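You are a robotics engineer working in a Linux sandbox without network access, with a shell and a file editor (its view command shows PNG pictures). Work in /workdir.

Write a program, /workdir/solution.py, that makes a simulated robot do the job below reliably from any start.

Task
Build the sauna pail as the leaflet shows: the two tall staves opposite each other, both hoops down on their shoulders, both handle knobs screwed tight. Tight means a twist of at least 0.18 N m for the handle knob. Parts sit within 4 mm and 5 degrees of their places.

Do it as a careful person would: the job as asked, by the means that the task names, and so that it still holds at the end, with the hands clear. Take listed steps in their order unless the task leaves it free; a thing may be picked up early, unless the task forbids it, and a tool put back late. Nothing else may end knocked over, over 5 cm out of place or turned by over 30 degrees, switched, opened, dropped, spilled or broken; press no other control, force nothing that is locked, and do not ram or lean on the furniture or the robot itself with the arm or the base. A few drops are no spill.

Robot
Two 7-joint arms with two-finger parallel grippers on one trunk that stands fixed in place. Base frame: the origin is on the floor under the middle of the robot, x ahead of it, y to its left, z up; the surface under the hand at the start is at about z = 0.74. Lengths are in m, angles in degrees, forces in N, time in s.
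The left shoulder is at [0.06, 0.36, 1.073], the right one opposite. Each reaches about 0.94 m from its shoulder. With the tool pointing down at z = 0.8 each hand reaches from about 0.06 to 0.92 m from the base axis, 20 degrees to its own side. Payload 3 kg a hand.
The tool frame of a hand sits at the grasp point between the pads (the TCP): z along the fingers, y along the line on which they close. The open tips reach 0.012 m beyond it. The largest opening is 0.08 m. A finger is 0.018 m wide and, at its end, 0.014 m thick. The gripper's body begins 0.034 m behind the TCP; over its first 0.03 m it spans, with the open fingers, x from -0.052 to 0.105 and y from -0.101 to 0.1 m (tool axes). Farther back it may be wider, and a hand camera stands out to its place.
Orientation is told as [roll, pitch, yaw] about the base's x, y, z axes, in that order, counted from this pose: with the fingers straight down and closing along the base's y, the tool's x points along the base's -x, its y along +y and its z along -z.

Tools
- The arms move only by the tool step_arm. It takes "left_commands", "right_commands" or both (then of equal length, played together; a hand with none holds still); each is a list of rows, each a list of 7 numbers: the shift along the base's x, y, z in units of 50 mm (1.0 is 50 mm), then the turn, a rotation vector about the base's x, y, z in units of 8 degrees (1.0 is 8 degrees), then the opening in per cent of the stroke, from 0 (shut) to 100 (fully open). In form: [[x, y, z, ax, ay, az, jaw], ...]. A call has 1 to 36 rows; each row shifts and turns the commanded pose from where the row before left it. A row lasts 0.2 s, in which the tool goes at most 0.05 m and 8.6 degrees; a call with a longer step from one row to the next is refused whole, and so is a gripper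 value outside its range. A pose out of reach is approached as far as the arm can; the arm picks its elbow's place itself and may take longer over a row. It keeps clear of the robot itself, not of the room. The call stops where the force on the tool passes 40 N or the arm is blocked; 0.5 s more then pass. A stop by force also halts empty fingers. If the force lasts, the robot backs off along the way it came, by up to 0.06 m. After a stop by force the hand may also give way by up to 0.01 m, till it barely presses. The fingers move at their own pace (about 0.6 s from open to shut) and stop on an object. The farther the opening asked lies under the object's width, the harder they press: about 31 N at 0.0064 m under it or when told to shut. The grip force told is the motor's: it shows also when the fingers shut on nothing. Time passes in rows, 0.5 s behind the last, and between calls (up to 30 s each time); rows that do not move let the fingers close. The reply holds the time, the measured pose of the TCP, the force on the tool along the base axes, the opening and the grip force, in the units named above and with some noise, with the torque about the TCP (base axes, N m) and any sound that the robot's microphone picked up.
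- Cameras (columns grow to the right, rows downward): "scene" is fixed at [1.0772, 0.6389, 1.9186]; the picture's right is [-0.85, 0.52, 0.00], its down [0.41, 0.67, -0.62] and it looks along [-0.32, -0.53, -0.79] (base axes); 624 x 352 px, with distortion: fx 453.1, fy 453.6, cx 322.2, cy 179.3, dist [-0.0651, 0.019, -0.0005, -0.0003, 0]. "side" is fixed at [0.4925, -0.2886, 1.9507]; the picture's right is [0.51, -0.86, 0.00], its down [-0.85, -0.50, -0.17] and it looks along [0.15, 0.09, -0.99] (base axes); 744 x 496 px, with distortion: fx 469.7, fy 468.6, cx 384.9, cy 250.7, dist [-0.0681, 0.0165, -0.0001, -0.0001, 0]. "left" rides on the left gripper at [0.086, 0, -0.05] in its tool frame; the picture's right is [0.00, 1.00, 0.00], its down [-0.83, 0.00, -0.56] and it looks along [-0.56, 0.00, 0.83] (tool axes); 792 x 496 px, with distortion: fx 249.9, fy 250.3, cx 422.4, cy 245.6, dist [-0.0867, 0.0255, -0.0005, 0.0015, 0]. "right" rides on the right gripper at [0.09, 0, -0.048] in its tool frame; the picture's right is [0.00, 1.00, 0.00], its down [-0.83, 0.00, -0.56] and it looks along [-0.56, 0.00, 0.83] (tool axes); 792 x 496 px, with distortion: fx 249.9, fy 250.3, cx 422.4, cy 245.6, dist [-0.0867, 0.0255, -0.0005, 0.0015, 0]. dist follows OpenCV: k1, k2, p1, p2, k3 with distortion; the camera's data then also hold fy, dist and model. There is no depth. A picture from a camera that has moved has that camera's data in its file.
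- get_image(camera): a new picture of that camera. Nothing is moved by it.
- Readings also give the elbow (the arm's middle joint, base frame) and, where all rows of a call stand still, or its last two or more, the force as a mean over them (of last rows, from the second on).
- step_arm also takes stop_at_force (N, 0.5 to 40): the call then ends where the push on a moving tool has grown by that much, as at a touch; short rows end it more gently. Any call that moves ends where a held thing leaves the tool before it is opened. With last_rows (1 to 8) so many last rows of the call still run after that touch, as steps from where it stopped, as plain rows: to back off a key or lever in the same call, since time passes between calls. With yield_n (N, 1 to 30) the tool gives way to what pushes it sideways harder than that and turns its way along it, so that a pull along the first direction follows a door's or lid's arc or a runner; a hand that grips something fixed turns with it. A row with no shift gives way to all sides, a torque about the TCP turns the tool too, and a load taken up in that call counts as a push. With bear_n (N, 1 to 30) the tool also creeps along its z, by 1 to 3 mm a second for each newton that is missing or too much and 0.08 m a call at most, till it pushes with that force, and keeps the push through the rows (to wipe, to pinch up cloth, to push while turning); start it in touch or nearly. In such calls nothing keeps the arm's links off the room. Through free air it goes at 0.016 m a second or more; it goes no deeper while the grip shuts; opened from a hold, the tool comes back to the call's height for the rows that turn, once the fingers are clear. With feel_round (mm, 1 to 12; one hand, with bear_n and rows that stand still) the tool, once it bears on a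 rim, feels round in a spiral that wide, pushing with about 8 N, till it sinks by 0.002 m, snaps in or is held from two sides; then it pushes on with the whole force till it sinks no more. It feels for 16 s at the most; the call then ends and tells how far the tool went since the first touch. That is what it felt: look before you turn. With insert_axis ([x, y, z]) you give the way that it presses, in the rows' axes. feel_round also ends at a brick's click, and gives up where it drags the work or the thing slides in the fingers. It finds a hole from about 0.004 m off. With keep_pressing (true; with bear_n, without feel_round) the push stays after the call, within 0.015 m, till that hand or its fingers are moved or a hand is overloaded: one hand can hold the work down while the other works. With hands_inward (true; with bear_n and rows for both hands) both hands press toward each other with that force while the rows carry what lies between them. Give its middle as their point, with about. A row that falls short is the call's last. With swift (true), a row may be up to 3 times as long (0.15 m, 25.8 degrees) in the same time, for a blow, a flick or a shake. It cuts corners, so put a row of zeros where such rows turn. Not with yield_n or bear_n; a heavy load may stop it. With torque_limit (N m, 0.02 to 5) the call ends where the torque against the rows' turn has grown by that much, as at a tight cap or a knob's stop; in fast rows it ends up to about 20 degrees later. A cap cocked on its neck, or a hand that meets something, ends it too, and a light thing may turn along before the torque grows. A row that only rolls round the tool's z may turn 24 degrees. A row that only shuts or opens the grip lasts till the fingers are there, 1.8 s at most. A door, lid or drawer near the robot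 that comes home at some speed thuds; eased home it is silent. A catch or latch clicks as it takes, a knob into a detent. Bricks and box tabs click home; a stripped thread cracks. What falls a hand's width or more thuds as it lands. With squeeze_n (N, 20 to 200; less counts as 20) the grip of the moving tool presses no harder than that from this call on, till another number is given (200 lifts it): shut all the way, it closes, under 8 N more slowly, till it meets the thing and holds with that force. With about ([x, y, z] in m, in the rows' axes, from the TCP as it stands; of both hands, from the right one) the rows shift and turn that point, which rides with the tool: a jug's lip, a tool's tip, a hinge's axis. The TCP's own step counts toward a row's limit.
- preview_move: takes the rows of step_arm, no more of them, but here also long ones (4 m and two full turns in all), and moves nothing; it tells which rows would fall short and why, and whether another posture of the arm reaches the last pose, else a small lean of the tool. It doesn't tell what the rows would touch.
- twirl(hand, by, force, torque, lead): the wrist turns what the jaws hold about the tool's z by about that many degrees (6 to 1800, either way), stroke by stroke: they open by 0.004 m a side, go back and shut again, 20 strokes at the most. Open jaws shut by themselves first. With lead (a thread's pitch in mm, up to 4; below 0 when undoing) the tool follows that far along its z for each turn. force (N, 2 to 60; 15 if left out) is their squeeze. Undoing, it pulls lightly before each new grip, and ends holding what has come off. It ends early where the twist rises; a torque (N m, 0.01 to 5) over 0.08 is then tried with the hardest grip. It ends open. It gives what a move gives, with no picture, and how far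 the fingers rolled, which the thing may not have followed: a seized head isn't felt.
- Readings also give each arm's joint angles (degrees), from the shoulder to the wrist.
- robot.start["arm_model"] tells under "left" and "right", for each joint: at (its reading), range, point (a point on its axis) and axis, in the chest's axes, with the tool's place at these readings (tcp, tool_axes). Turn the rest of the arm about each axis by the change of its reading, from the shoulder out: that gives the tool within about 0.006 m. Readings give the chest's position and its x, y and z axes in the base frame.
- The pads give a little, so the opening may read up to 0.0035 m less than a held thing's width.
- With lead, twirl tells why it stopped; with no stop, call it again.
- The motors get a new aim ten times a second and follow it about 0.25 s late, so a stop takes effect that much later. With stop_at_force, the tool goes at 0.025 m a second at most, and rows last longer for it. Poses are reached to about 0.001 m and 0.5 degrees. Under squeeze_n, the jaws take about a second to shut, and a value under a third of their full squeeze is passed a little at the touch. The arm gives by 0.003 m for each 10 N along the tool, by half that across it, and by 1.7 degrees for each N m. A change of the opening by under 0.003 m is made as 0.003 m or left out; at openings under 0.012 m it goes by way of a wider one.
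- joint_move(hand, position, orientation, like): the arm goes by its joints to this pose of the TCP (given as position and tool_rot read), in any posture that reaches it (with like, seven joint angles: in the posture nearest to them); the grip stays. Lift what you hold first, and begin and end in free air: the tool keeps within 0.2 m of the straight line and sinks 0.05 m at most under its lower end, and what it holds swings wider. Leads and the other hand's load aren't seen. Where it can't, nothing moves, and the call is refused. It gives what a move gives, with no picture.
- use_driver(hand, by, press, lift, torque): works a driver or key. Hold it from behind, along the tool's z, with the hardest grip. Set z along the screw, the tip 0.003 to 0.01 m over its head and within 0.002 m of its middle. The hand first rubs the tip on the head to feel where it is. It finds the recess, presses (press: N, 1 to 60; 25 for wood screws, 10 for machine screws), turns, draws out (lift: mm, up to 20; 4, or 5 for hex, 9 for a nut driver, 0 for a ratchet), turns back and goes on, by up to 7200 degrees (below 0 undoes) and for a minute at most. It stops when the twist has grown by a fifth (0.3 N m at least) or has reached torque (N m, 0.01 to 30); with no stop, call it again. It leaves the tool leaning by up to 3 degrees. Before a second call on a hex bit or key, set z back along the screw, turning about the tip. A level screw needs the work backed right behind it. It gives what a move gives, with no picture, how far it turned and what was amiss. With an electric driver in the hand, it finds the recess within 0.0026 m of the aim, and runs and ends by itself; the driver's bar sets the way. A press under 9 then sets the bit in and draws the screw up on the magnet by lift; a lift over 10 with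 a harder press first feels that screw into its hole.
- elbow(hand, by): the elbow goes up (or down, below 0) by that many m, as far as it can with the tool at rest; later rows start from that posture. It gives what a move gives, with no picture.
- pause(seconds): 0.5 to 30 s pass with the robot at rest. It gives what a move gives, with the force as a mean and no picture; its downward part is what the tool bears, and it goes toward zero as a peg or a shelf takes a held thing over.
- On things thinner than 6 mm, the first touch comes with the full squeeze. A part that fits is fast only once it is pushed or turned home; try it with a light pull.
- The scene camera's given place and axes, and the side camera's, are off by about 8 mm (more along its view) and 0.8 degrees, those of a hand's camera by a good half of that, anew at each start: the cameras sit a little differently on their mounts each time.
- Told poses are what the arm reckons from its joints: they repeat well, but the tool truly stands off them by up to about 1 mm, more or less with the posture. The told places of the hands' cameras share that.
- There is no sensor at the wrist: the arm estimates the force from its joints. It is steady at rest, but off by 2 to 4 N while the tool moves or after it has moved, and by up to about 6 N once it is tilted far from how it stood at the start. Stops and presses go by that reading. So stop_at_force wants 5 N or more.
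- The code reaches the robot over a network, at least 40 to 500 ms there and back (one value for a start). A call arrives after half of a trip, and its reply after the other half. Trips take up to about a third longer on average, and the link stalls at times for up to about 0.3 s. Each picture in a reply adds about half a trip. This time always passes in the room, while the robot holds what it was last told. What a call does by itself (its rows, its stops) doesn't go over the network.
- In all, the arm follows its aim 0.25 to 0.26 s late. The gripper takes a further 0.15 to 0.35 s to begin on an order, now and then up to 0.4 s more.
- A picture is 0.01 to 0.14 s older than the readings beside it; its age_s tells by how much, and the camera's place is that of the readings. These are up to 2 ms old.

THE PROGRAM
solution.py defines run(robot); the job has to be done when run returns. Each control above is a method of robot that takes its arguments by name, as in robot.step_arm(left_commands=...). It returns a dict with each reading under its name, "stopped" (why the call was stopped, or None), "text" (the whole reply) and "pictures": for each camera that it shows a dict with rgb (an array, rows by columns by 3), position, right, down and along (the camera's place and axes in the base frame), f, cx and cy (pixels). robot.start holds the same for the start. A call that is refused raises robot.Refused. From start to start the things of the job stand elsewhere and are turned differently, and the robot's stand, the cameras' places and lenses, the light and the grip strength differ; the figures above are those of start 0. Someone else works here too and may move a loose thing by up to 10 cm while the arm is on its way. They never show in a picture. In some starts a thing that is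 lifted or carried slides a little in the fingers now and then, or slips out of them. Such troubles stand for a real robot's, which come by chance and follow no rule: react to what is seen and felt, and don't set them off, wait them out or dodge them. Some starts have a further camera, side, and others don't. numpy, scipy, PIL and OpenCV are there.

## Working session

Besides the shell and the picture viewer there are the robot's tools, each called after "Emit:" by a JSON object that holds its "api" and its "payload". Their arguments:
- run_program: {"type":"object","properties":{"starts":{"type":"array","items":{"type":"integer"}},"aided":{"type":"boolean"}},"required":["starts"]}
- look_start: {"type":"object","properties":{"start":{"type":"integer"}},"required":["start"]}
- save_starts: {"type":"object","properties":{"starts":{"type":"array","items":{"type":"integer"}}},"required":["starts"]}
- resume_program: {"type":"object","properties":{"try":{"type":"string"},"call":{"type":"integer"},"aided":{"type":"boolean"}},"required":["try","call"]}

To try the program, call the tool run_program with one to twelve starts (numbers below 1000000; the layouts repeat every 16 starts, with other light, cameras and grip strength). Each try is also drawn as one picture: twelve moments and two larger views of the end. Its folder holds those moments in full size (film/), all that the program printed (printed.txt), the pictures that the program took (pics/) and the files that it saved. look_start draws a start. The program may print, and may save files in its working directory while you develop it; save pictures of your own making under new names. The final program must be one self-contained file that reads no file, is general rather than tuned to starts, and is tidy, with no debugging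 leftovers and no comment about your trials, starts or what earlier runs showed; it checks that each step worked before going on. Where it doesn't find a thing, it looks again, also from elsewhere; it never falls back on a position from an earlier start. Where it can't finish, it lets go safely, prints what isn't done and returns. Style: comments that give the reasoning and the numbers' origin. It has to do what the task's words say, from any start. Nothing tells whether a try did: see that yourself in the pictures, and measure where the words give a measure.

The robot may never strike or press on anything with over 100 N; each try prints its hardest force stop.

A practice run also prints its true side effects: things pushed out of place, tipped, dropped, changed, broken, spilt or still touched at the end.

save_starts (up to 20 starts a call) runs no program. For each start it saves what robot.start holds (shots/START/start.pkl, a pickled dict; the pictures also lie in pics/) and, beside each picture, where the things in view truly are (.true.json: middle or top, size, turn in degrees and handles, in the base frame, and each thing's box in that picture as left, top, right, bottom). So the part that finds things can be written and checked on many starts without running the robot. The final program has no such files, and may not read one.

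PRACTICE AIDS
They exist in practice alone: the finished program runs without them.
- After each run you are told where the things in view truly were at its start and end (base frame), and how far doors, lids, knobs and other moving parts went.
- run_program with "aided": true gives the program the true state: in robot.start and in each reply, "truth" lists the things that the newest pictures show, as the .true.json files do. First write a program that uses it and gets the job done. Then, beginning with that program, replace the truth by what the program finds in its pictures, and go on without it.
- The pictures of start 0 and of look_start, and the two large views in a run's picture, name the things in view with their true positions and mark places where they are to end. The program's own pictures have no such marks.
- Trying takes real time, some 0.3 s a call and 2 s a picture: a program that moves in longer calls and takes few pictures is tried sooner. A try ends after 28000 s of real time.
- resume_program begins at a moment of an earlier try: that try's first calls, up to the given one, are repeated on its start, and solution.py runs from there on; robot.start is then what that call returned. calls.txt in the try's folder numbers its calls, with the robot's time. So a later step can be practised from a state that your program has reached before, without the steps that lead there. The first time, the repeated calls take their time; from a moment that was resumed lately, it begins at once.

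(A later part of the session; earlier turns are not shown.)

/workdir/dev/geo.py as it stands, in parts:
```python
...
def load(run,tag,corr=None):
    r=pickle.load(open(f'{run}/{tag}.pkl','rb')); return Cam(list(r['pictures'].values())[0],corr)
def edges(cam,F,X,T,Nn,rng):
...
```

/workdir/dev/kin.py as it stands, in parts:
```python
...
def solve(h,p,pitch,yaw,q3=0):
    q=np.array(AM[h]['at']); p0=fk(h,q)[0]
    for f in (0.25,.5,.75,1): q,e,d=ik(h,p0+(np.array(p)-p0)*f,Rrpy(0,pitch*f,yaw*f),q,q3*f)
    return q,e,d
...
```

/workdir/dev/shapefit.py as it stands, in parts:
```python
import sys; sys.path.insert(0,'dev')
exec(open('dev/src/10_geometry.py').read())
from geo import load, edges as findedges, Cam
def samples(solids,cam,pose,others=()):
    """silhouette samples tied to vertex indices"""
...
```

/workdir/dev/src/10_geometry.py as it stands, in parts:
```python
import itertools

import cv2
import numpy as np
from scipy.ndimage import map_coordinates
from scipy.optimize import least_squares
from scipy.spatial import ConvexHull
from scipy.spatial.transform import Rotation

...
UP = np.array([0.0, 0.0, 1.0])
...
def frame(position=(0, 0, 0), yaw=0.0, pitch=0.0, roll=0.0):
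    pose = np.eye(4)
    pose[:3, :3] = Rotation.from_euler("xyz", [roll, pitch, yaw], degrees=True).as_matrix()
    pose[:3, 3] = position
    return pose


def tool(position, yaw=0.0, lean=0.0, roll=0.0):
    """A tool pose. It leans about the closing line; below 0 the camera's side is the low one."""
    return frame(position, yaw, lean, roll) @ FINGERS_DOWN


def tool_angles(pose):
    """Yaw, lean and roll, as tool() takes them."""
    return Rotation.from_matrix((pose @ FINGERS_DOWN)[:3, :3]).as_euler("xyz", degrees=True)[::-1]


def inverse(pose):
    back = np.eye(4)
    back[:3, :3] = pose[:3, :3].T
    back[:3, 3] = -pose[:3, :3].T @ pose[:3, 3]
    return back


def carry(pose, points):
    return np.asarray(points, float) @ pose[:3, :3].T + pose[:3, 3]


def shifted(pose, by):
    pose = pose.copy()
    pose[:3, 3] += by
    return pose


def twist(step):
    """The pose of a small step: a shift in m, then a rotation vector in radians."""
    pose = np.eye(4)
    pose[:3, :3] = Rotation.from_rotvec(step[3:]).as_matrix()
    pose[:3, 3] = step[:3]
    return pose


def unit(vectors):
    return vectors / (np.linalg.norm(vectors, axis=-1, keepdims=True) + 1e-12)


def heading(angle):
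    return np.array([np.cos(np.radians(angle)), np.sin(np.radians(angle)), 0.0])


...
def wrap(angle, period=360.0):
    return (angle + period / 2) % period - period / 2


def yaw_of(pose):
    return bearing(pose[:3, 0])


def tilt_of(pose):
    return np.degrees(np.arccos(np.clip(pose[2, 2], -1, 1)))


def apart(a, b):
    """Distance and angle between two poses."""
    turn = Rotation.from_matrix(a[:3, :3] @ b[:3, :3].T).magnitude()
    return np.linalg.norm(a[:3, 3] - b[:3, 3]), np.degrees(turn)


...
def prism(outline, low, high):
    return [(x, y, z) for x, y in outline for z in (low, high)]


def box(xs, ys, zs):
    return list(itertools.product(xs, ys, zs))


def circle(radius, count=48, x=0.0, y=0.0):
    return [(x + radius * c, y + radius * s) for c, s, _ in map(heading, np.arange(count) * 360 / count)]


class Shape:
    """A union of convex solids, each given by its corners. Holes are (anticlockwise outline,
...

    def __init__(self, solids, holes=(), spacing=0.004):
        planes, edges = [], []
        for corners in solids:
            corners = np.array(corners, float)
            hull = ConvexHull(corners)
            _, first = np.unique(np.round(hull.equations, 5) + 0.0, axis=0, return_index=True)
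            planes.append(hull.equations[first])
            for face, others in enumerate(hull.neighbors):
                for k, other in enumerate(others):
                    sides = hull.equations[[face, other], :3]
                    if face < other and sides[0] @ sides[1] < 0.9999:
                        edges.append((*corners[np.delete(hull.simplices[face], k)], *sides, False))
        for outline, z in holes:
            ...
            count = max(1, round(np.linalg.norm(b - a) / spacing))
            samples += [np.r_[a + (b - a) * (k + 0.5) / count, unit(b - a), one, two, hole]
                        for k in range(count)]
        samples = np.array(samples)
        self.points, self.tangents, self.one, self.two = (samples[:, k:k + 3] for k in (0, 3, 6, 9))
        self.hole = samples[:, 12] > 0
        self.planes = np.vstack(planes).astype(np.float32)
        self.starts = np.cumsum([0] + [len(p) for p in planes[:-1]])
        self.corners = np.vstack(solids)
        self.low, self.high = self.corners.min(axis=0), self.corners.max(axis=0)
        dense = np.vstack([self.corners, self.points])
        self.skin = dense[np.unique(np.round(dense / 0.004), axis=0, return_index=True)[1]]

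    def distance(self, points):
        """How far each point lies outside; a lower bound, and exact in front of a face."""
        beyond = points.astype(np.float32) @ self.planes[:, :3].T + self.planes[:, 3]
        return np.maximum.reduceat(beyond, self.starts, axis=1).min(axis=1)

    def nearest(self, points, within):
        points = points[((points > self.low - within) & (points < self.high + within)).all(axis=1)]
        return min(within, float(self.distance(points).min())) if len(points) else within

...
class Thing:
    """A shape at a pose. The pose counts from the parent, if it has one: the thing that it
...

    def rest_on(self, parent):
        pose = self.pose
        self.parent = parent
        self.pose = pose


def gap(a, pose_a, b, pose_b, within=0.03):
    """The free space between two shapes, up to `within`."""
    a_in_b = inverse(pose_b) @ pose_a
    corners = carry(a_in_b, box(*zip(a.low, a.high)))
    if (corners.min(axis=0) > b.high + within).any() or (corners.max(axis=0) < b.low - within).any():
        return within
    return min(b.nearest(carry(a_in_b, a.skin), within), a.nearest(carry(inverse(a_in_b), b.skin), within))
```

View /workdir/v/a.png

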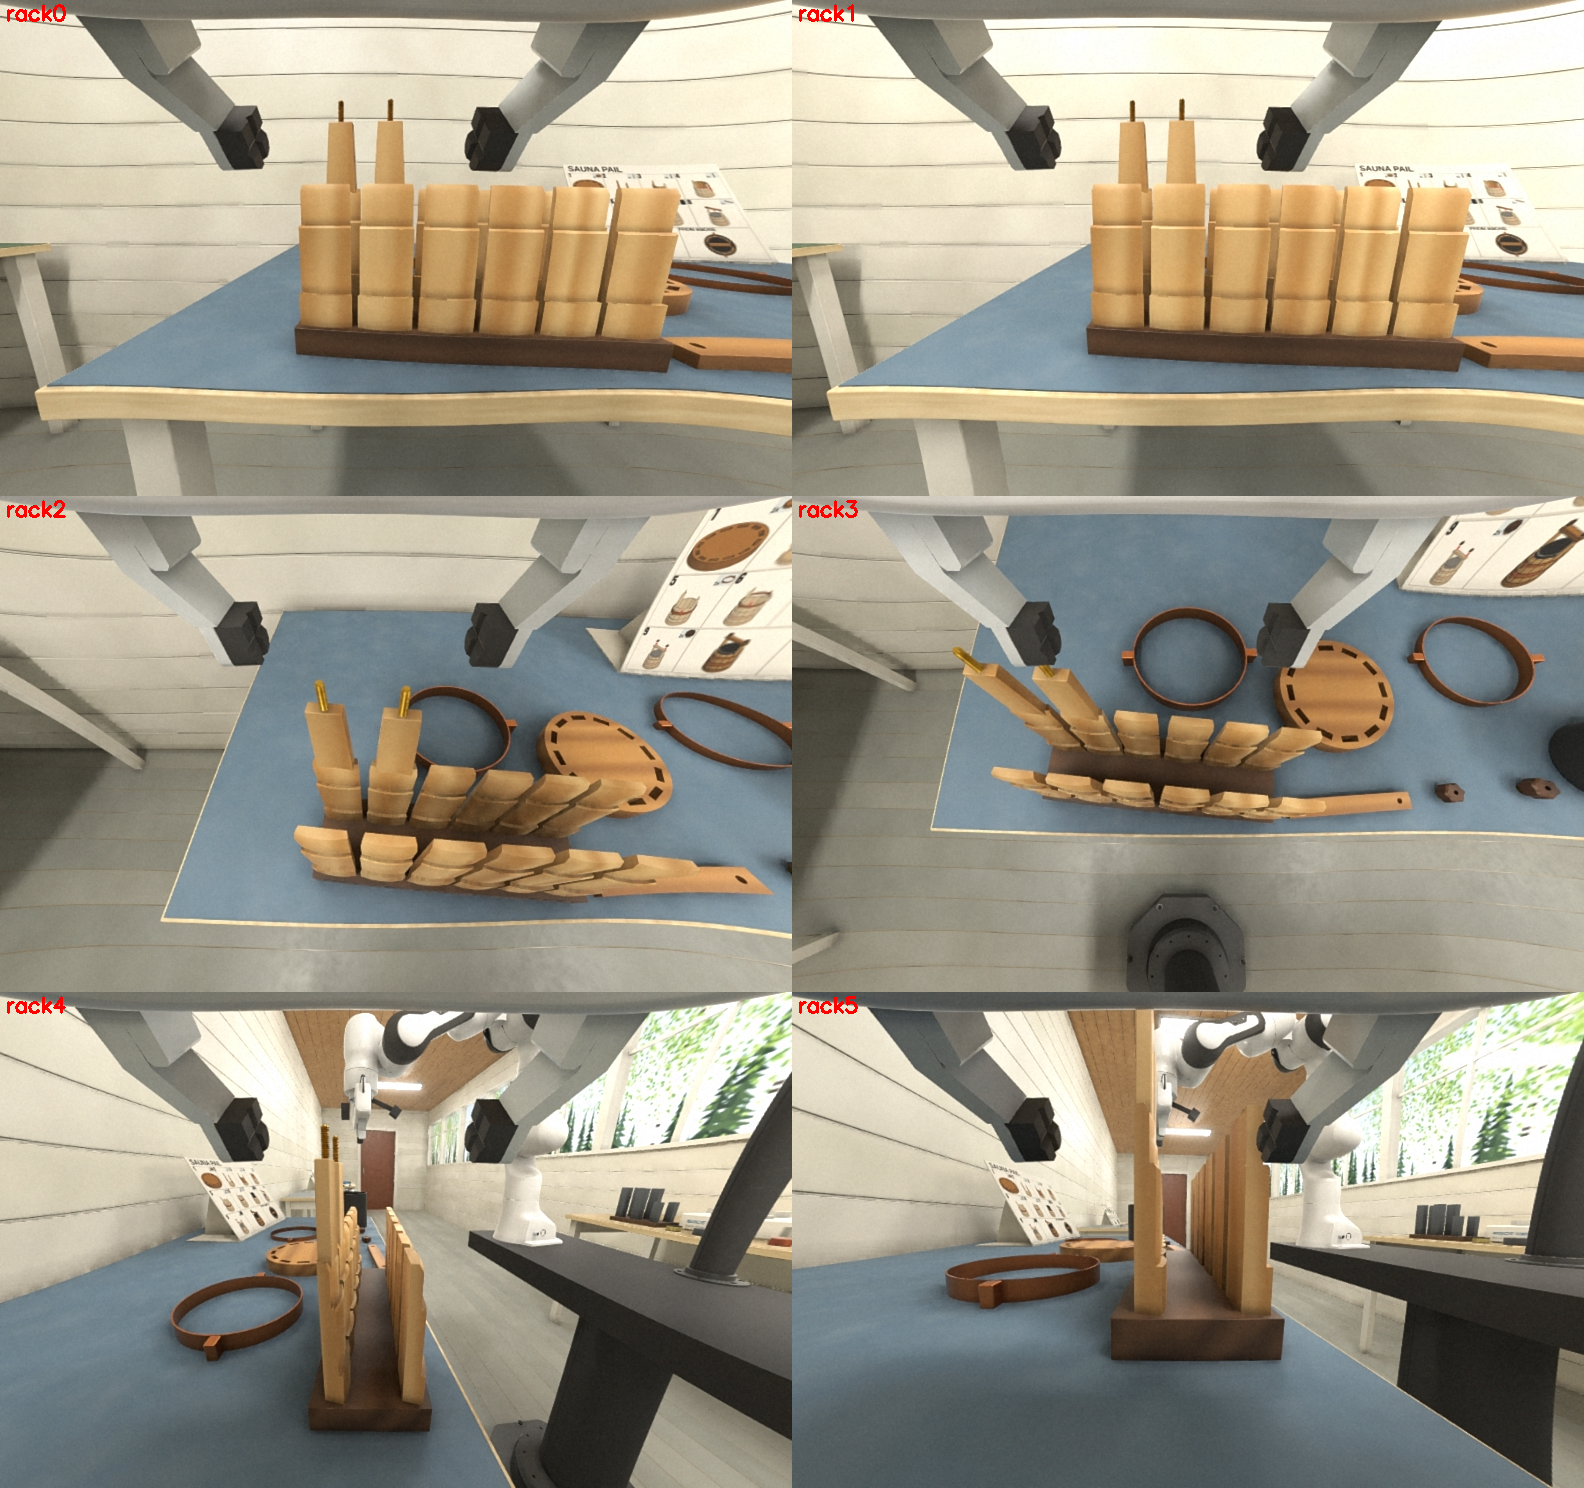

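```bash
cd /workdir && df -h . | tail -1 && python - <<'EOF'
import numpy as np, pickle, json
print(np.load('dev/corrR0.npy')*[1e3,1e3,1e3,57.3,57.3,57.3]); print(np.load('dev/corrR0b.npy')*[1e3,1e3,1e3,57.3,57.3,57.3]); print(np.load('dev/corrL0.npy')*[1e3,1e3,1e3,57.3,57.3,57.3])
for s in range(16):
    r=pickle.load(open(f'shots/{s}/start.pkl','rb')); T=json.load(open(f'shots/{s}/pics/000_scene.true.json'))['things']; D={t['name']:t for t in T}
    b=D['pail bottom']; w=D['wide hoop']; n=D['narrow hoop']
    print(s,r['chest position'],np.round(r['left_position'],2),np.round(r['right_position'],2),b['centre'],round(np.hypot(b['centre'][0]-.06,b['centre'][1]+.36),3),w['centre'][:2],w['yaw'],len(T))
r=pickle.load(open('runs/004_start0/lc0.pkl','rb')); p=r['pictures']['left']; print({k:v for k,v in p.items() if k!='rgb'})
EOF
grep -n "lc" runs/004_start0/solution.py | head; sed -n 1,200p runs/005_start0/solution.py | tail -32
```

```text
/dev/vda        252G  1.6G   80G   2% /
[-3.02029887e+00  1.09330186e+01  7.73352127e-01  3.26216939e-01
 -2.05990632e-02  4.07784190e-03]
[-2.74519931e+00  1.08122185e+01  1.42404872e+00  3.83041742e-01
  6.24995798e-03  2.56276919e-02]
[-1.05984912  0.68718302  3.18058613 -0.31142885  0.16185879 -0.31373031]
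0 [-0.0001, -0.0002, 1.0731] [0.64 0.27 1.07] [ 0.55 -0.21  1.01] [0.74, -0.18, 0.754] 0.703 [0.805, 0.055] -88.0 16
1 [0.0002, 0.0001, 1.0731] [0.52 0.17 1.04] [ 0.6  -0.35  0.99] [0.726, -0.207, 0.754] 0.683 [0.866, 0.105] -55.0 16
2 [-0.0001, -0.0001, 1.073] [0.55 0.22 1.04] [ 0.62 -0.26  1.08] [0.735, -0.194, 0.754] 0.695 [0.809, 0.05] -88.0 16
3 [-0.0001, -0.0002, 1.0727] [0.51 0.14 1.01] [ 0.64 -0.27  0.98] [0.736, -0.2, 0.754] 0.695 [0.858, 0.074] -58.0 16
4 [0.0, 0.0002, 1.0729] [0.55 0.22 0.98] [ 0.57 -0.3   1.06] [0.782, -0.209, 0.754] 0.738 [0.808, 0.086] -95.0 16
5 [0.0001, 0.0, 1.073] [0.54 0.17 1.05] [ 0.55 -0.21  1.09] [0.775, -0.219, 0.754] 0.729 [0.853, 0.038] -92.0 16
6 [0.0003, 0.0002, 1.0732] [0.56 0.25 1.08] [ 0.49 -0.25  1.  ] [0.73, -0.187, 0.754] 0.692 [0.898, 0.094] -84.0 16
7 [-0.0, -0.0001, 1.0729] [0.56 0.18 0.99] [ 0.53 -0.21  1.  ] [0.775, -0.187, 0.754] 0.736 [0.853, 0.084] -106.0 16
8 [-0.0, 0.0001, 1.0729] [0.51 0.22 1.03] [ 0.46 -0.26  1.04] [0.779, -0.203, 0.754] 0.736 [0.85, 0.07] -52.0 16
9 [0.0, -0.0001, 1.0728] [0.59 0.18 1.01] [ 0.59 -0.33  1.08] [0.752, -0.202, 0.754] 0.71 [0.803, 0.06] -70.0 16
10 [-0.0002, 0.0, 1.073] [0.57 0.18 1.02] [ 0.5  -0.24  1.07] [0.77, -0.212, 0.754] 0.725 [0.848, 0.083] -97.0 16
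11 [0.0001, 0.0, 1.0731] [0.66 0.21 1.09] [ 0.58 -0.22  1.07] [0.722, -0.186, 0.754] 0.684 [0.829, 0.077] -67.0 16
12 [0.0002, -0.0001, 1.0731] [0.58 0.28 1.08] [ 0.52 -0.26  1.09] [0.776, -0.189, 0.754] 0.736 [0.819, 0.128] -88.0 16
13 [0.0, 0.0001, 1.0729] [0.55 0.21 1.09] [ 0.62 -0.28  1.04] [0.76, -0.196, 0.754] 0.719 [0.89, 0.091] -115.0 16
14 [-0.0, -0.0001, 1.0731] [0.64 0.23 1.06] [ 0.48 -0.26  1.  ] [0.724, -0.203, 0.754] 0.682 [0.889, 0.076] -93.0 16
15 [0.0002, 0.0001, 1.073] [0.55 0.2  1.03] [ 0.55 -0.32  1.01] [0.729, -0.217, 0.754] 0.684 [0.857, 0.065] -122.0 16
{'position': array([0.7399, 0.0435, 0.9644]), 'right': array([ 1.    ,  0.0056, -0.004 ]), 'down': array([ 0.0068, -0.7175,  0.6965]), 'along': array([ 0.0011, -0.6965, -0.7175]), 'f': 249.9, 'cx': 422.4, 'cy': 245.6, 'fy': 250.3, 'dist': array([-0.0867,  0.0255, -0.0005,  0.0015,  0.    ]), 'model': 'radial', 'age_s': 0.049}
33:    L.go([0.74,-0.05,0.93],Rrpy(0,-10,-90)); pic(L,'lc0')
34:    L.go([0.74,-0.10,0.88],Rrpy(0,-25,-80)); pic(L,'lc1')
35:    L.go([0.70,-0.05,1.0],Rrpy(0,10,-40)); pic(L,'lc2')
36:    L.go([0.62,-0.08,1.0],Rrpy(0,0,0)); pic(L,'lc3')
    for phi in (30,15,5,-5,-15): R.go(C+0.08*u(phi),Rrpy(0,-30,phi-90))
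    R.go(C,Rrpy(0,0,0)); R.go(C,Rrpy(0,0,120)); R.go(C+0.08*u(120),Rrpy(0,-20,200))
    for phi in (135,150,160,170,180): R.go(C+0.08*u(phi)+[0,0,0.08],Rrpy(0,-30,phi+90))
    R.go([0.58,-0.02,1.05],Rrpy(0,-30,270))
    R.go(C+[0,0,0.1],Rrpy(0,0,150)); R.go(C,Rrpy(0,0,89))
    print('narrow')
    e=np.array([0.819,-0.458,0])+0.0995*u(89)
    R.go(e+[0,0,0.83],Rrpy(0,0,89),jaw=45); pic(R,'n0')
    R.go(e+[0,0,0.7535],step=0.02,stop_at_force=10); R.go(R.p,jaw=0); pic(R,'n1')
    R.go(R.p+[0,0,0.06],step=0.01); pic(R,'n2')
    R.go(R.p+[0,0,0.1]); R.go(R.p+[-0.1,0.1,0]); R.go(R.p+[0.1,-0.1,0]); pic(R,'n3')
    R.go(e+[0,0,0.756],step=0.02,stop_at_force=10); R.go(R.p,jaw=45); R.go(R.p+[0,0,0.2])
    print('wide')
    e=np.array([0.805,0.055,0])+0.108*u(92)
    L.go(e+[0,0,1.08],Rrpy(0,35,92),jaw=45); L.go(e+[0,0,0.82]); pic(L,'w0')
    L.go(e+[0,0,0.757],step=0.02,stop_at_force=10); L.go(L.p,jaw=0); pic(L,'w1')
    L.go(L.p+[0,0,0.06],step=0.01); pic(L,'w2')
    L.go(L.p+[0,0,0.1]); L.go(L.p+[0,-0.1,0]); L.go(L.p+[0,0.1,0]); pic(L,'w3')
    R.go([0.72,-0.25,0.95],Rrpy(0,-50,80)); pic(R,'w4')
    L.go(e+[0,0,0.76],step=0.02,stop_at_force=10); L.go(L.p,jaw=45); L.go(L.p+[0,0,0.3]); L.go([0.55,0.45,1.1],Rrpy(0,0,0))
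    print('push')
    R.go([0.85,-0.165,0.9],Rrpy(0,-20,10),jaw=100)
    R.go([0.85,-0.165,0.757],step=0.02,stop_at_force=10)
    for i in range(4): R.go(R.p-0.01*u(10),step=0.005,stop_at_force=15)
    pic(R,'p0')
    R.go(R.p+0.01*u(10)); R.go(R.p+[0,0,0.2])
    print('liner')
    e=np.array([0.632,-0.595,0])+0.0695*u(90)
    R.go(e+[0,0,0.97],Rrpy(0,0,0),jaw=50); pic(R,'l0')
    R.go(e+[0,0,0.878],step=0.02,stop_at_force=10); R.go(R.p,jaw=0); pic(R,'l1')
    R.go(R.p+[0,0,0.06],step=0.01); pic(R,'l2')
    R.go(e+[0,0,0.879],step=0.02,stop_at_force=10); R.go(R.p,jaw=50); R.go(R.p+[0,0,0.1])
```

```bash
cd /workdir && python - <<'EOF'
import re
s=open('dev/src/10_geometry.py').read()
s=s.replace('''import itertools

import cv2
import numpy as np
from scipy.ndimage import map_coordinates
from scipy.optimize import least_squares
from scipy.spatial import ConvexHull
''','''import itertools
from collections import namedtuple

import cv2
import numpy as np
from scipy.spatial import ConvexHull
''')
s=s.replace('''    def __init__(self, solids, holes=(), spacing=0.004):
        planes, edges = [], []
''','''    def __init__(self, solids, holes=(), spacing=0.004):
        self.solids = [np.array(corners, float) for corners in solids]
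        planes, edges = [], []
''').replace('''        for corners in solids:
            corners = np.array(corners, float)
            hull''','''        for corners in self.solids:
            hull''').replace('''        self.corners = np.vstack(solids)
        self.low, self.high = self.corners.min(axis=0), self.corners.max(axis=0)
''','''        self.corners = np.vstack(self.solids)
        self.low, self.high = self.corners.min(axis=0), self.corners.max(axis=0)
        self.box = np.array(box(*zip(self.low, self.high)))
''')
s=s[:s.index('def gap(')]+'''class Room:
    """Some things as they stand now, to try many poses against."""

    def __init__(self, things):
        self.things = list(things)
        self.poses = [thing.pose for thing in self.things]
        boxes = np.array([carry(p, t.shape.box) for t, p in zip(self.things, self.poses)]).reshape(-1, 8, 3)
        self.low, self.high = boxes.min(axis=1), boxes.max(axis=1)

    def gaps(self, bodies, within=0.03):
        """For each thing, the free space to the nearest of the (shape, pose) pairs, up to `within`."""
        gaps = np.full(len(self.things), within)
        for shape, pose in bodies:
            corners = carry(pose, shape.corners)
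            near = (self.low - within < corners.max(axis=0)) & (self.high + within > corners.min(axis=0))
            for k in np.flatnonzero(near.all(axis=1)):
                other, between = self.things[k].shape, inverse(self.poses[k]) @ pose
                gaps[k] = min(gaps[k], other.nearest(carry(between, shape.skin), within),
                              shape.nearest(carry(inverse(between), other.skin), within))
        return gaps

    def first_hit(self, origin, rays):
        hits = np.full(len(rays), np.inf)
        for thing, pose in zip(self.things, self.poses):
            hits = np.minimum(hits, thing.shape.first_hit(carry(inverse(pose), origin), rays @ pose[:3, :3]))
        return hits
'''
s=s.replace('''    def rest_on(self, parent):
        pose = self.pose
        self.parent = parent
        self.pose = pose
''','''    def rest_on(self, parent):
        pose = self.pose
        self.parent = parent
        self.pose = pose

    def belongs_to(self, other):
        return self is other or self.parent is other
''')
open('dev/src/10_geometry.py','w').write(s)
EOF
cat > dev/src/20_kit.py <<'EOF'


# ------------------------------------------------------------------ the kit
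# The parts' own dimensions, measured on close pictures of them; good to about 0.5 mm.

TABLE = 0.74
BOTTOM_HEIGHT = 0.028
SLOT_RADIUS = 0.0795  # of the twelve slots, and so of the tenons, studs and the bar's holes
TENON = 0.020
STAVE_HEIGHT, NECK_HEIGHT, STUD_HEIGHT = 0.1245, 0.195, 0.218  # above the tenon
RACK_HEIGHT, RACK_ROWS, RACK_PITCH = 0.027, 0.066, 0.053
LINER_RADIUS, LINER_HEIGHT = 0.071, 0.139
BAR_HEIGHT, KNOB_HEIGHT = 0.0155, 0.0215


def stave_shape(tall):
    """The origin is where the tenon meets the body; x points out of the pail."""

    def section(radius, z):
        # A twelfth of the ring, less 0.8 mm a side, flat on the inside.
        half = 15 - np.degrees(0.0008 / radius)
        arc = [radius * heading(a) + [-SLOT_RADIUS, 0, z] for a in np.linspace(-half, half, 5)]
        return arc + box([-0.0057], (-0.019, 0.019), [z])

    solids = [box((-0.0047, 0.0047), (-0.0127, 0.0127), (0.001, 0.0034 - TENON))
              + box((-0.003, 0.003), (-0.011, 0.011), [-TENON]),
              section(0.0942, 0) + section(0.0942, 0.030),
              section(0.0901, 0.029) + section(0.0901, 0.087) + section(0.0863, 0.098),
              section(0.0863, 0.097) + section(0.0863, 0.119) + section(0.0833, STAVE_HEIGHT)]
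    if tall:
        solids += [box((-0.0057, 0.0057), (-0.016, 0.016), [0.119])
                   + box((-0.0057, 0.0057), (-0.013, 0.013), [NECK_HEIGHT]),
                   prism(circle(0.0028, 8), NECK_HEIGHT - 0.001, STUD_HEIGHT)]
    return Shape(solids)


def tube(radius, wall, height, count):
    outer, inner = circle(radius, count), circle(radius - wall, count)
    return [prism([outer[k - 1], outer[k], inner[k - 1], inner[k]], 0, height) for k in range(count)]


def hoop_shape(radius, height):
    """The two ears lie along x."""
    ears = [box((s * (radius - 0.001), s * (radius + 0.018)), (-0.0068, 0.0068), (0, height)) for s in (-1, 1)]
    return Shape(tube(radius, 0.002, height, 48) + ears, spacing=0.006)


def knob_shape():
    """Three pairs of lobes, one of them along x, on a brass collar."""
    solids = [prism(circle(0.0075, 12), 0, 0.0065)]
    for axis in (0, 60, 120):
        solids.append([0.0087 * heading(axis + end) + radius * heading(axis + end + a) + z * UP
                       for end in (0, 180) for a in range(-75, 76, 30)
                       for radius, z in ((0.0045, 0.0059), (0.0064, 0.0078), (0.0064, 0.0196), (0.0045, KNOB_HEIGHT))])
    return Shape(solids, [(circle(0.003, 16), KNOB_HEIGHT)])


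SLOTS = [frame(SLOT_RADIUS * heading(30 * k) + BOTTOM_HEIGHT * UP, 30 * k) for k in range(12)]
RACK_SLOTS = [frame((row * RACK_ROWS, (k - 2.5) * RACK_PITCH, RACK_HEIGHT)) for row in (0.5, -0.5) for k in range(6)]
SLOT_OUTLINE = [(0.0049, -0.0134, 0), (0.0049, 0.0134, 0), (-0.0049, 0.0134, 0), (-0.0049, -0.0134, 0)]

SHORT, TALL = stave_shape(False), stave_shape(True)
BOTTOM = Shape([prism(circle(0.095, 72), 0, BOTTOM_HEIGHT)],
               [(carry(slot, SLOT_OUTLINE)[:, :2], BOTTOM_HEIGHT) for slot in SLOTS])
RACK = Shape([box((-0.051, 0.051), (-0.158, 0.158), (0, RACK_HEIGHT))], spacing=0.006)
WIDE_HOOP, NARROW_HOOP = hoop_shape(0.093, 0.024), hoop_shape(0.089, 0.014)
LINER = Shape(tube(LINER_RADIUS, 0.003, LINER_HEIGHT, 36) + [prism(circle(0.069, 12), 0, 0.003)], spacing=0.008)
BAR = Shape([box((-0.0968, 0.0968), (-0.0126, 0.0126), (0, BAR_HEIGHT))],
            [(circle(0.00375, 16, x), BAR_HEIGHT) for x in (-SLOT_RADIUS, SLOT_RADIUS)])
KNOB = knob_shape()

# The hand in its tool frame, after the robot's description and the hands' pictures of each other.
HAND = Shape([box((-0.020, 0.020), (-0.102, 0.102), [-0.035]) + box((-0.032, 0.032), (-0.102, 0.102), (-0.085, -0.1)),
              box((-0.053, -0.02), (-0.018, 0.018), (-0.047, -0.085)),  # plug
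              box([0.025], (-0.008, 0.008), (-0.08, -0.1)) + box([0.085], (-0.008, 0.008), (-0.062, -0.082)),  # stalk
              [(x, y, z) for x, z in ((0.074, -0.062), (0.096, -0.044), (0.112, -0.066), (0.09, -0.085))
               for y in (-0.013, 0.013)],  # camera
              prism(circle(0.045, 12), -0.1, -0.155),  # flange
              prism(circle(0.03, 8, -0.048, -0.048) + circle(0.04, 8), -0.108, -0.14)], spacing=0.006)
# One finger, with its pad's face at y = 0.
FINGER = Shape([box((-0.009, 0.009), (0, 0.009), [0.0115]) + box((-0.009, 0.009), (0, 0.014), (0.004, -0.011)),
                box((-0.009, 0.009), (0.007, 0.015), [-0.002]) + box((-0.0105, 0.0105), (0.002, 0.028), [-0.036])])
# Round the wrist's centre: x points to the flange, or to the elbow; y is the axis of joint 6.
WRIST = Shape([box((-0.05, 0.135), (-0.055, 0.055), (-0.056, 0.082))], spacing=0.02)
FOREARM = Shape([box((-0.055, 0.38), (-0.06, 0.13), (-0.055, 0.055))], spacing=0.02)
EOF
cat > dev/src/30_vision.py <<'EOF'


# ------------------------------------------------------------------ vision
# Things are found roughly by their colour against the blue table, then exactly by laying their
# model's outline on the edges in the pictures.

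class View:
    """One picture of a hand's camera."""

    def __init__(self, picture, arm):
        self.arm, self.lens = arm, picture
        self.told = camera_pose(picture)
        self.hand = [Thing("hand", shape, pose) for shape, pose in arm.hand_bodies(arm.pose, arm.width)]
        self.rgb = cv2.GaussianBlur(picture["rgb"].astype(np.float32), (0, 0), 0.7)
        self.carved = None

    @property
    def pose(self):
        return self.told @ self.arm.mount

    def project(self, points):
        """Pixels (column, row) of points in the base frame, by OpenCV's lens model."""
        local = carry(inverse(self.pose), points)
        x, y = np.moveaxis(np.clip(local[..., :2] / np.maximum(local[..., 2:], 1e-3), -3, 3), -1, 0)
        k1, k2, p1, p2, k3 = self.lens["dist"]
        r2 = x * x + y * y
        gain = 1 + r2 * (k1 + r2 * (k2 + r2 * k3))
        return np.stack([self.lens["f"] * (x * gain + 2 * p1 * x * y + p2 * (r2 + 2 * x * x)) + self.lens["cx"],
                         self.lens["fy"] * (y * gain + 2 * p2 * x * y + p1 * (r2 + 2 * y * y)) + self.lens["cy"]], -1)

    def shows(self, points):
        """Which points are in the picture, short of its border and of the gripper's body, which
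        fills the last tenth of the rows."""
        pixels = self.project(points)
        rows, columns = self.rgb.shape[:2]
        ahead = carry(inverse(self.pose), points)[..., 2] > 0.02
        return ahead & (pixels > 6).all(axis=-1) & (pixels < (columns - 6, rows - 6)).all(axis=-1)

    def outline(self, things, room):
        """The visible samples of the things' outlines and hole rims: point, tangent, outward
        direction, what lies beyond (TABLE_BEYOND...), and which of the things it belongs to."""
        eye, found = self.pose[:3, 3], []
        for index, thing in enumerate(things):
            shape, pose = thing.shape, thing.pose
            rays = shape.points - carry(inverse(pose), eye)
            front = [(rays * side).sum(axis=1) < 0 for side in (shape.one, shape.two)]
            keep = np.where(shape.hole, front[0], front[0] != front[1])
            outward = unit(np.cross(shape.tangents, rays))
            outward *= np.sign((outward * (shape.one + shape.two)).sum(axis=1))[:, None]
            outward[shape.hole] = shape.two[shape.hole]
            turn = pose[:3, :3].T
            found.append(np.c_[carry(pose, shape.points), shape.tangents @ turn, outward @ turn,
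                               shape.hole, np.full(len(keep), index)][keep])
        found = np.vstack(found)
        found = found[self.shows(found[:, :3])]
        points, tangents, outward, hole = found[:, :3], found[:, 3:6], found[:, 6:9], found[:, 9] > 0
        # A ray just past the edge tells both whether the edge is hidden and what it stands against.
        rays = points + 0.0006 * outward - eye
        beyond = (room.first_hit(eye, rays) - 1) * np.linalg.norm(rays, axis=1)
        kind = np.where(hole, HOLE_BEYOND, np.where(np.isinf(beyond), TABLE_BEYOND, THING_BEYOND))
        seen = beyond > np.where(hole, -0.001, 0.006)
        return points[seen], tangents[seen], outward[seen], kind[seen], found[seen, 10].astype(int)

    def edges(self, points, tangents, outward, kind, reach):
        """Seeks the edge within `reach` across each sample. Gives how far off it lies (px), how
        the sample's pixel follows its point (px per m), and the edge's contrast."""
        pixels = self.project(points)
        along = unit(self.project(points + 1e-4 * tangents) - pixels)
        across = np.c_[-along[:, 1], along[:, 0]]
        slope = np.stack([((self.project(points + step) - pixels) * across).sum(axis=1)
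                          for step in 1e-4 * np.eye(3)], axis=1) / 1e-4
        sense = np.sign((slope * outward).sum(axis=1))[:, None]
        across, slope = across * sense, slope * sense
        step = np.maximum(np.linalg.norm(slope, axis=1) * reach, 2.0) / 10
        offsets = step[:, None] * np.arange(-11, 12)
        half = np.maximum(step, 1.0)[:, None]
        inner, outer = (sample(self.rgb, pixels[:, None] + (offsets + s * half)[..., None] * across[:, None])
                        for s in (-1, 1))
        change = outer - inner
        # Wood and copper have about 0.45 times as much blue as red in any light, so that this
        # mixture steps up at the table and not at a shaded face. A hole is simply darker.
        contrast = np.choose(kind[:, None], [change[..., 2] - 0.45 * change[..., 0], -0.5 * change[..., 0],
                                             0.3 * np.linalg.norm(change, axis=2)])
        middle = contrast[:, 1:-1]
        peaks = (middle >= contrast[:, :-2]) & (middle > contrast[:, 2:])
        best = np.argmax(peaks * middle * np.exp(-0.005 * np.arange(-10, 11) ** 2), axis=1)
        each = np.arange(len(best))
        a, b, c = (contrast[each, best + k] for k in range(3))
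        off = step * (best - 10 + np.clip(0.5 * (a - c) / np.minimum(a - 2 * b + c, -1e-6), -0.5, 0.5))
        return off, slope, b * peaks[each, best]

    def materials(self):
        """Per pixel, from 0 to 1: not the table (or hidden by the hand), wood or copper, black."""
        if self.carved is None:
            red, _, blue = np.moveaxis(self.rgb, 2, 0)
            hue = (blue - red) / (blue + red + 20)  # about 0.15 on the table, under -0.15 on wood
            table = hue > 0.06
            table_hue, table_light = np.median(hue[table]), np.median(blue[table])
            solid = np.clip((table_hue - hue - 0.05) / 0.06, 0, 1)
            warm = np.clip((table_hue - hue - 0.2) / 0.1, 0, 1)
            black = np.clip((0.55 - blue / table_light) / 0.1, 0, 1) * solid * (1 - warm)
            self.carved = cv2.dilate(np.dstack([solid, warm, black]).astype(np.float32), np.ones((3, 3)))
            for part in self.hand:
                corners = carry(part.pose, part.shape.skin)
                corners = self.project(corners[self.shows(corners)]).astype(np.int32)
                if len(corners):
                    hull = cv2.convexHull(corners)
                    cv2.fillConvexPoly(self.carved, hull, (1, 0, 0))
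                    cv2.polylines(self.carved, [hull], True, (1, 0, 0), 15)
        return self.carved


TABLE_BEYOND, HOLE_BEYOND, THING_BEYOND = range(3)
WARM, BLACK = 1, 2
FAINT = 5.0  # grey levels; the cameras' grain stays under this


def camera_pose(picture):
    pose = frame(picture["position"])
    pose[:3, :3] = Rotation.from_matrix(np.array([picture[k] for k in ("right", "down", "along")]).T).as_matrix()
    return pose


def sample(image, pixels, outside=0):
    pixels = pixels.astype(np.float32)
    return cv2.remap(image, pixels[..., 0], pixels[..., 1], cv2.INTER_LINEAR, borderValue=outside)


def spread(shift, turn):
    """How far a pose may be off, as one standard deviation: three shifts in mm, three turns in degrees."""
    return np.r_[np.array(shift) / 1000, np.radians(turn)]


STANDING = spread((10, 10, 0.5), (0.1, 0.1, 10))
MOUNT = spread((8, 8, 8), (0.5, 0.5, 0.5))  # after the robot's description


def fit(thing, views, things, freedom=STANDING, reach=0.004, pivot=None, calibrate=False):
    """Moves the thing, with what rests on it, till its outline lies on the pictures' edges. It turns
    about the pivot (else its own origin). With `calibrate` the camera's mount is fitted too."""
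    group = [t for t in things if t.belongs_to(thing)]
    pivot = thing.pose if pivot is None else pivot
    scale = np.r_[freedom, MOUNT if calibrate else []]
    total = np.zeros(len(scale))

    def levers(points, slope, about):
        return np.c_[slope @ about[:3, :3], np.cross(points - about[:3, 3], slope) @ about[:3, :3]]

    for now in np.geomspace(reach, 0.001, 3 + int(reach / 0.002)):
        rows, offs, weights, widths = [], [], [], []
        for view in views:
            points, tangents, outward, kind, _ = view.outline(group, Room(things + view.hand))
            if len(points):
                off, slope, contrast = view.edges(points, tangents, outward, kind, now)
                rows.append(np.c_[levers(points, slope, pivot), -levers(points, slope, view.pose)][:, :len(scale)])
                offs.append(off)
                weights.append(np.clip(contrast / FAINT - 1, 0, 1) * np.where(kind == THING_BEYOND, 0.4, 1))
                widths.append(np.maximum(0.5, np.linalg.norm(slope, axis=1) * now / 4))
        if not rows:
            return
        rows, offs, weights, widths = (np.concatenate(a) for a in (rows, offs, weights, widths))
        rows = rows * scale
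        # Neighbouring samples share their errors: all count as no more than 80 independent ones.
        weights = weights * min(1, 80 * len(views) / (weights.sum() + 1e-9))
        step = np.zeros(len(scale))
        for _ in range(12):
            weighted = rows.T * (weights / (widths ** 2 + (offs - rows @ step) ** 2))  # Cauchy's weights
            step = np.linalg.solve(weighted @ rows + np.eye(len(scale)), weighted @ offs - total)
        total += step
        step = step * scale
        thing.pose = pivot @ twist(step[:6]) @ inverse(pivot) @ thing.pose
        pivot = pivot @ twist(step[:6])
        if calibrate:
            views[0].arm.mount = views[0].arm.mount @ twist(step[6:])


def match(group, views, things):
    """The share of the group's visible outline that has an edge on it, and the number of samples.
    Edges against other things count less, as they may be faint, or be the other thing's."""
    good = count = 0
    for view in views:
        points, tangents, outward, kind, _ = view.outline(group, Room(things + view.hand))
        if len(points):
            off, slope, contrast = view.edges(points, tangents, outward, kind, 0.002)
            weights = np.where(kind == THING_BEYOND, 0.25, 1)
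            near = np.abs(off) < np.maximum(1.3, 0.0009 * np.linalg.norm(slope, axis=1))
            good += weights @ (near & (contrast > 1.5 * FAINT))
            count += weights.sum()
    return good / max(count, 1), count


CELL = 0.002
GRID = np.stack(np.meshgrid(np.arange(0.35, 1.1, CELL), np.arange(-0.85, 0.55, CELL), indexing="ij"), axis=-1)


def filled(views, points, material):
    """How surely that material fills each point: some picture shows it there, and none the table."""
    solid, like = 1.0, 0.0
    for view in views:
        values = sample(view.materials(), np.where(view.shows(points)[..., None], view.project(points), -9), (1, 0, 0))
        solid, like = np.minimum(solid, values[..., 0]), np.maximum(like, values[..., material])
    return solid * like


def candidates(group, views, material, yaws, others, count=4):
    """The likeliest poses of a group on the table, as it would stand if turned by one of the yaws
    and shifted. Two level cuts through it are matched against what the pictures leave filled."""
    origin = group[0].position * (1, 1, 0)
    corners = np.vstack([carry(t.pose, t.shape.corners) for t in group]) - origin
    size = int(np.linalg.norm(corners[:, :2], axis=1).max() / CELL) + 9
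    patch = CELL * (np.moveaxis(np.indices((2 * size + 1,) * 2), 0, -1) - size)
    scores, cuts = 0, []
    for share in (0.3, 0.9):
        z = TABLE + share * (corners[:, 2].max() - TABLE)
        points = np.dstack([GRID, np.full(GRID.shape[:2], z)])
        cuts.append((filled(views, points, material).astype(np.float32),
                     inside(group, np.dstack([patch, np.full(patch.shape[:2], z)]) + origin, 0.0012),
                     inside(others, points, 0.003)))
    shadow = np.zeros(patch.shape[:2], np.uint8)
    for thing in group:
        for solid in thing.shape.solids:
            cells = np.round((carry(thing.pose, solid) - origin)[:, 1::-1] / CELL + size).astype(np.int32)
            cv2.fillConvexPoly(shadow, cv2.convexHull(cells), 1)
    away = cv2.distanceTransform(1 - shadow, cv2.DIST_L2, 3) * CELL
    ring = (away > 0.004) & (away < 0.014)
    for seen, solid, taken in cuts:
        template = (solid / max(solid.sum(), 1) - ring / ring.sum()).astype(np.float32)
        turned = (cv2.warpAffine(template, cv2.getRotationMatrix2D((size, size), yaw, 1), template.shape) for yaw in yaws)
        scores = scores + np.array([cv2.filter2D(seen * ~taken, -1, t, borderType=cv2.BORDER_CONSTANT) for t in turned])
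    best, poses = scores.max(axis=0), []
    for _ in range(count):
        cell = np.unravel_index(best.argmax(), best.shape)
        if best[cell] < 0.4:  # a perfect match makes 2
            break
        poses.append(frame((*GRID[cell], 0), yaws[scores[:, cell[0], cell[1]].argmax()]) @ shifted(group[0].pose, -origin))
        best[np.linalg.norm(GRID - GRID[cell], axis=2) < 0.025] = 0
    return poses


def inside(things, points, margin):
    flat, found = points.reshape(-1, 3), np.zeros(points[..., 0].size, bool)
    for thing in things:
        local = carry(inverse(thing.pose), flat)
        near = ((local > thing.shape.low - margin) & (local < thing.shape.high + margin)).all(axis=1)
        if near.any():
            found[near] |= thing.shape.distance(local[near]) < margin
    return found.reshape(points.shape[:-1])
EOF
cat > dev/src/40_arm.py <<'EOF'


# ------------------------------------------------------------------ the arms

class Trouble(Exception):
    """A step did not go as it should."""


Posture = namedtuple("Posture", "last_joint swivel stretch bodies")
# Lengths of a row, which lasts 0.2 s. The arm stops 0.25 s late and gives 3 mm for each 10 N,
# so at the NEAR pace even a rigid thing met by surprise takes less than 100 N.
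FREE, NEAR, FINE = 0.04, 0.014, 0.004
ROW_TURN = 8.0
STROKE = 0.08


class Arm:
    def __init__(self, robot, name):
        self.robot, self.name = robot, name
        self.held = None
        self.opening = STROKE
        self.mount = np.eye(4)  # how the camera truly sits, counted from its told place
        self.read(robot.start)
        self.camera = inverse(self.pose) @ camera_pose(robot.start["pictures"][name])

        model = robot.start["arm_model"][name]
        chest = frame(robot.start["chest position"])
        chest[:3, :3] = np.transpose(robot.start["chest axes"])
        points, axes = np.array(model["point"]), np.array(model["axis"])
        tool_axes = np.array(model["tool_axes"])
        shoulder, elbow, wrist = points[[0, 3, 4]]
        self.shoulder = carry(chest, shoulder)
        self.upper_arm, self.forearm = np.linalg.norm(elbow - shoulder), np.linalg.norm(wrist - elbow)
        self.crook = np.arccos(abs(axes[4] @ unit(elbow - wrist)))  # the elbow lies off the forearm's axis
        # Where the wrist's centre lies in the tool frame, for each value of the last joint.
        self.sense = np.sign(axes[6] @ tool_axes[2])
        self.last_joint = np.arange(model["range"][6][0] + 5, model["range"][6][1] - 4, 2.0)
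        turns = np.outer(-self.sense * (self.last_joint - model["at"][6]), UP)
        self.wrists = Rotation.from_rotvec(turns, degrees=True).apply(tool_axes @ (wrist - model["tcp"]))

    def read(self, reply):
        roll, pitch, yaw = reply[self.name + "_tool_rot"]
        self.pose = tool(reply[self.name + "_position"], yaw, pitch, roll)
        self.width = reply[self.name + "_gripper_width"]
        self.force = np.array(reply[self.name + "_contact_force"])
        self.joints = reply[self.name + "_joint angles"]
        self.elbow = np.array(reply[self.name + "_elbow"])
        return reply

    @property
    def position(self):
        return self.pose[:3, 3]

    def posture(self, pose):
        """How the arm would stand for this tool pose with the elbow as high as it can be, or None."""
        back = -pose[:3, 2]
        wrist = carry(pose, self.wrists)
        inward = unit((self.wrists * (1, 1, 0)) @ pose[:3, :3].T)
        stretch = np.linalg.norm(self.shoulder - wrist, axis=1)
        home = unit(self.shoulder - wrist)
        corner = np.arccos(np.clip((stretch ** 2 + self.forearm ** 2 - self.upper_arm ** 2)
                                   / (2 * stretch * self.forearm), -1, 1))
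        # The forearm's axis lies on a cone round the line to the shoulder, and square to joint 6.
        a, b = (home * inward).sum(axis=1), home @ back
        meet = np.cos(corner + self.crook) / np.hypot(a, b)
        rise = np.arctan2(b, a) + np.arccos(np.clip(meet, -1, 1))
        axis = np.cos(rise)[:, None] * inward + np.sin(rise)[:, None] * back
        bulge, top = (unit(v - (v * home).sum(axis=1)[:, None] * home) for v in (axis, UP))
        swivel = np.degrees(np.arccos(np.clip((bulge * top).sum(axis=1), -1, 1)))
        # 7 mm short of the straight arm; joint 6 ends at a rise of -89 and 123 degrees.
        valid = (stretch < self.upper_arm + self.forearm - 0.007) & (meet < 0.995) & (rise > -1.4) & (rise < 2.0)
        k = np.argmin(np.where(valid, swivel, np.inf))
        if not valid[k] or swivel[k] > 60:
            return None
        hinge = np.cross(back, -inward[k])
        links = []
        for shape, x in ((WRIST, -inward[k]), (FOREARM, axis[k])):
            link = frame(wrist[k])
            link[:3, :3] = np.array([x, hinge, np.cross(x, hinge)]).T
            links.append((shape, link))
        return Posture(self.last_joint[k], swivel[k], stretch[k], links)

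    @staticmethod
    def hand_bodies(pose, opening):
        return [(HAND, pose)] + [(FINGER, pose @ frame(yaw=side) @ frame((0, opening / 2, 0))) for side in (0, 180)]

    def line(self, start, end, last_joint, pace, turn=ROW_TURN):
        """Poses along a straight line, turning the way round that the last joint has room for."""
        first, change = tool_angles(start), wrap(tool_angles(end) - tool_angles(start))
        posture = self.posture(end)
        if posture is not None:
            change[0] += 360 * round((self.sense * (last_joint - posture.last_joint) - change[0]) / 360)
        shift = end[:3, 3] - start[:3, 3]
        count = int(max(np.linalg.norm(shift) / pace, np.linalg.norm(change) / turn)) + 1
        poses = [tool(start[:3, 3] + shift * s, *(first + change * s)) for s in np.arange(1, count + 1) / count]
        return poses, last_joint if posture is None else posture.last_joint

    def rows(self, legs):
        """Rows for step_arm through (pose, pace) pairs. The arm lags behind its aim, so a row of
        rest before each further leg keeps it from cutting the corner."""
        rows, pose, last_joint = [], self.pose, self.joints[6]
        jaw = 100 * self.opening / STROKE
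        for end, pace in legs:
            if rows:
                rows.append([0] * 6 + [jaw])
            poses, last_joint = self.line(pose, end, last_joint, pace)
            for after in poses:
                turn = Rotation.from_matrix(after[:3, :3] @ pose[:3, :3].T).as_rotvec(degrees=True)
                rows.append([*map(float, (after[:3, 3] - pose[:3, 3]) / 0.05), *map(float, turn / 8), jaw])
                pose = after
        return rows

    def step(self, rows, **options):
        """Plays the rows and tells why they stopped short, if they did."""
        for k in range(0, len(rows), 36):
            reply = self.read(self.robot.step_arm(**{self.name + "_commands": rows[k:k + 36]}, **options))
            if reply["stopped"]:
                return reply["stopped"]
        return None

    def still(self, count):
        return [[0] * 6 + [100 * self.opening / STROKE]] * count

    def go(self, *legs, rest=0):
        """A move through free air."""
        stopped = self.step(self.rows(legs) + self.still(rest))
        if stopped:
            raise Trouble(f"the {self.name} arm was stopped: {stopped}")
        if apart(self.pose, legs[-1][0])[0] > 0.008:
            raise Trouble(f"the {self.name} arm fell short")

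    def touch(self, pose, force=8):
        """A slow move that ends early on contact."""
        return self.step(self.rows([(pose, FINE)]), stop_at_force=force)

    def set_opening(self, opening):
        self.opening = opening
        self.step(self.still(2))

    def look(self):
        picture = self.robot.get_image(camera=self.name)["pictures"][self.name]
        self.pose = camera_pose(picture) @ inverse(self.camera)  # the newest reading of the tool
        return View(picture, self)
EOF
cat > dev/lib.py <<'EOF'
# dev only: load the sources and fake a robot for offline work
import glob, pickle, time, json
SRC=''.join(open(f).read() for f in sorted(glob.glob('/workdir/dev/src/*.py')))
exec(compile(SRC,'solution','exec'))
class Fake:
    def __init__(s,k): s.start=pickle.load(open(f'/workdir/shots/{k}/start.pkl','rb'))
def oldview(arm,run,tag,width=0.08):
    p=list(pickle.load(open(f'{run}/{tag}.pkl','rb'))['pictures'].values())[0]
    arm.pose=camera_pose(p)@inverse(arm.camera); arm.width=width
    return View(p,arm)
def overlay(view,group,things,scale=2,crop=True):
    P,T,O,K,_=view.outline(group,Room(things+view.hand)); im=cv2.resize(view.lens['rgb'],None,fx=scale,fy=scale,interpolation=cv2.INTER_CUBIC)
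    if len(P):
        off,slope,c=view.edges(P,T,O,K,0.002); u=(view.project(P)+.5)*scale-.5
        ok=(np.abs(off)<np.maximum(1.3,0.0009*np.linalg.norm(slope,axis=1)))&(c>1.5*FAINT)
        for p,g,k in zip(u,ok,K): cv2.circle(im,(int(round(p[0])),int(round(p[1]))),1,((0,255,0) if k<2 else (0,255,255)) if g else ((255,0,0) if k<2 else (255,0,255)),-1)
    return np.ascontiguousarray(im[::-1,::-1])
def save(name,ims,ncol=2):
    H=max(i.shape[0] for i in ims); W=max(i.shape[1] for i in ims)
    ims=[np.pad(i,((0,H-i.shape[0]),(0,W-i.shape[1]),(0,0))) for i in ims]
    while len(ims)%ncol: ims.append(ims[0]*0)
    cv2.imwrite(f'/workdir/v/{name}.png',np.vstack([np.hstack(ims[i:i+ncol]) for i in range(0,len(ims),ncol)])[...,::-1])
def show(t): return f"{t.name} {np.round(t.position*1e3,1)} yaw {yaw_of(t.pose):.1f} tilt {tilt_of(t.pose):.1f}"
EOF
cat > dev/t1.py <<'EOF'
exec(open('dev/lib.py').read())
rob=Fake(0); R=Arm(rob,'right'); L=Arm(rob,'left')
for A in (R,L):
    p=A.posture(A.pose); print(A.joints,p.last_joint,p.swivel,p.stretch,A.sense,A.upper_arm,A.forearm,np.degrees(A.crook)); print(np.round(p.bodies[1][1],3))
run='runs/003_start0'
V=[oldview(R,run,t) for t in ('bot0','bot1','bot2','liner0')]
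b=Thing('bottom',BOTTOM,frame((0,0,TABLE)))
t=time.time(); C=candidates([b],V[:1],WARM,[0],[]); print(time.time()-t,[np.round(c[:3,3],3) for c in C])
for yaw in (0,10,20):
    b.pose=C[0]@frame(yaw=yaw); t=time.time(); fit(b,V[:1],[b],spread((10,10,8),(.5,.5,10)),reach=0.01); print(show(b),match([b],V[:1],[b]),time.time()-t)
b.pose=frame((0.74,-0.18,TABLE),4)
t=time.time(); fit(b,V,[b],reach=0.014,calibrate=True); print(show(b),match([b],V,[b]),time.time()-t); print(R.mount[:3,3]*1e3,Rotation.from_matrix(R.mount[:3,:3]).as_rotvec(degrees=True))
ims=[]
for v in V:
    v2=View(v.lens,R); v2.hand=[]
    ims.append(overlay(v2,[b]+v.hand[1:],[b]+v.hand,scale=1))
save('a',ims)
EOF
python dev/t1.py
```

```text
[12.4, -2.4, 4.6, 131.0, 0.2, 51.4, 16.8] 18.0 1.0727264173351299 0.44476518968775625 1.0 0.3265428762046418 0.3927796710625437 12.13218343138846
[[-0.743 -0.308 -0.594  0.463]
 [-0.24   0.952 -0.192 -0.239]
 [ 0.625  0.    -0.781  1.217]
 [ 0.     0.     0.     1.   ]]
[4.5, 6.9, 4.4, 110.7, -0.6, 62.4, 9.1] 8.0 0.8797398620736336 0.5366024058899557 -1.0 0.3265638528680111 0.3927465085777339 12.130752171526806
[[-0.877  0.141 -0.458  0.552]
 [ 0.125  0.99   0.065  0.283]
 [ 0.463  0.    -0.886  1.272]
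 [ 0.     0.     0.     1.   ]]
0.13413166999816895 [array([ 0.73 , -0.176,  0.74 ]), array([ 0.754, -0.184,  0.74 ]), array([ 0.748, -0.158,  0.74 ]), array([ 0.736, -0.202,  0.74 ])]
bottom [ 731.7 -175.   736.2] yaw 3.8 tilt 0.2 (np.float64(0.9972222222222222), np.float64(360.0)) 0.0211331844329834
bottom [ 731.7 -175.   736.2] yaw 3.8 tilt 0.2 (np.float64(1.0), np.float64(360.0)) 0.019987106323242188
bottom [ 731.8 -174.7  736.5] yaw 21.3 tilt 0.1 (np.float64(0.6), np.float64(360.0)) 0.02023601531982422
bottom [ 740.  -183.5  740.9] yaw 3.8 tilt 0.1 (np.float64(0.9783743475018642), np.float64(1341.0)) 0.09251213073730469
[-8.06033491  9.76456513  1.05498746] [ 0.079398   -0.04832469 -0.13033785]
```

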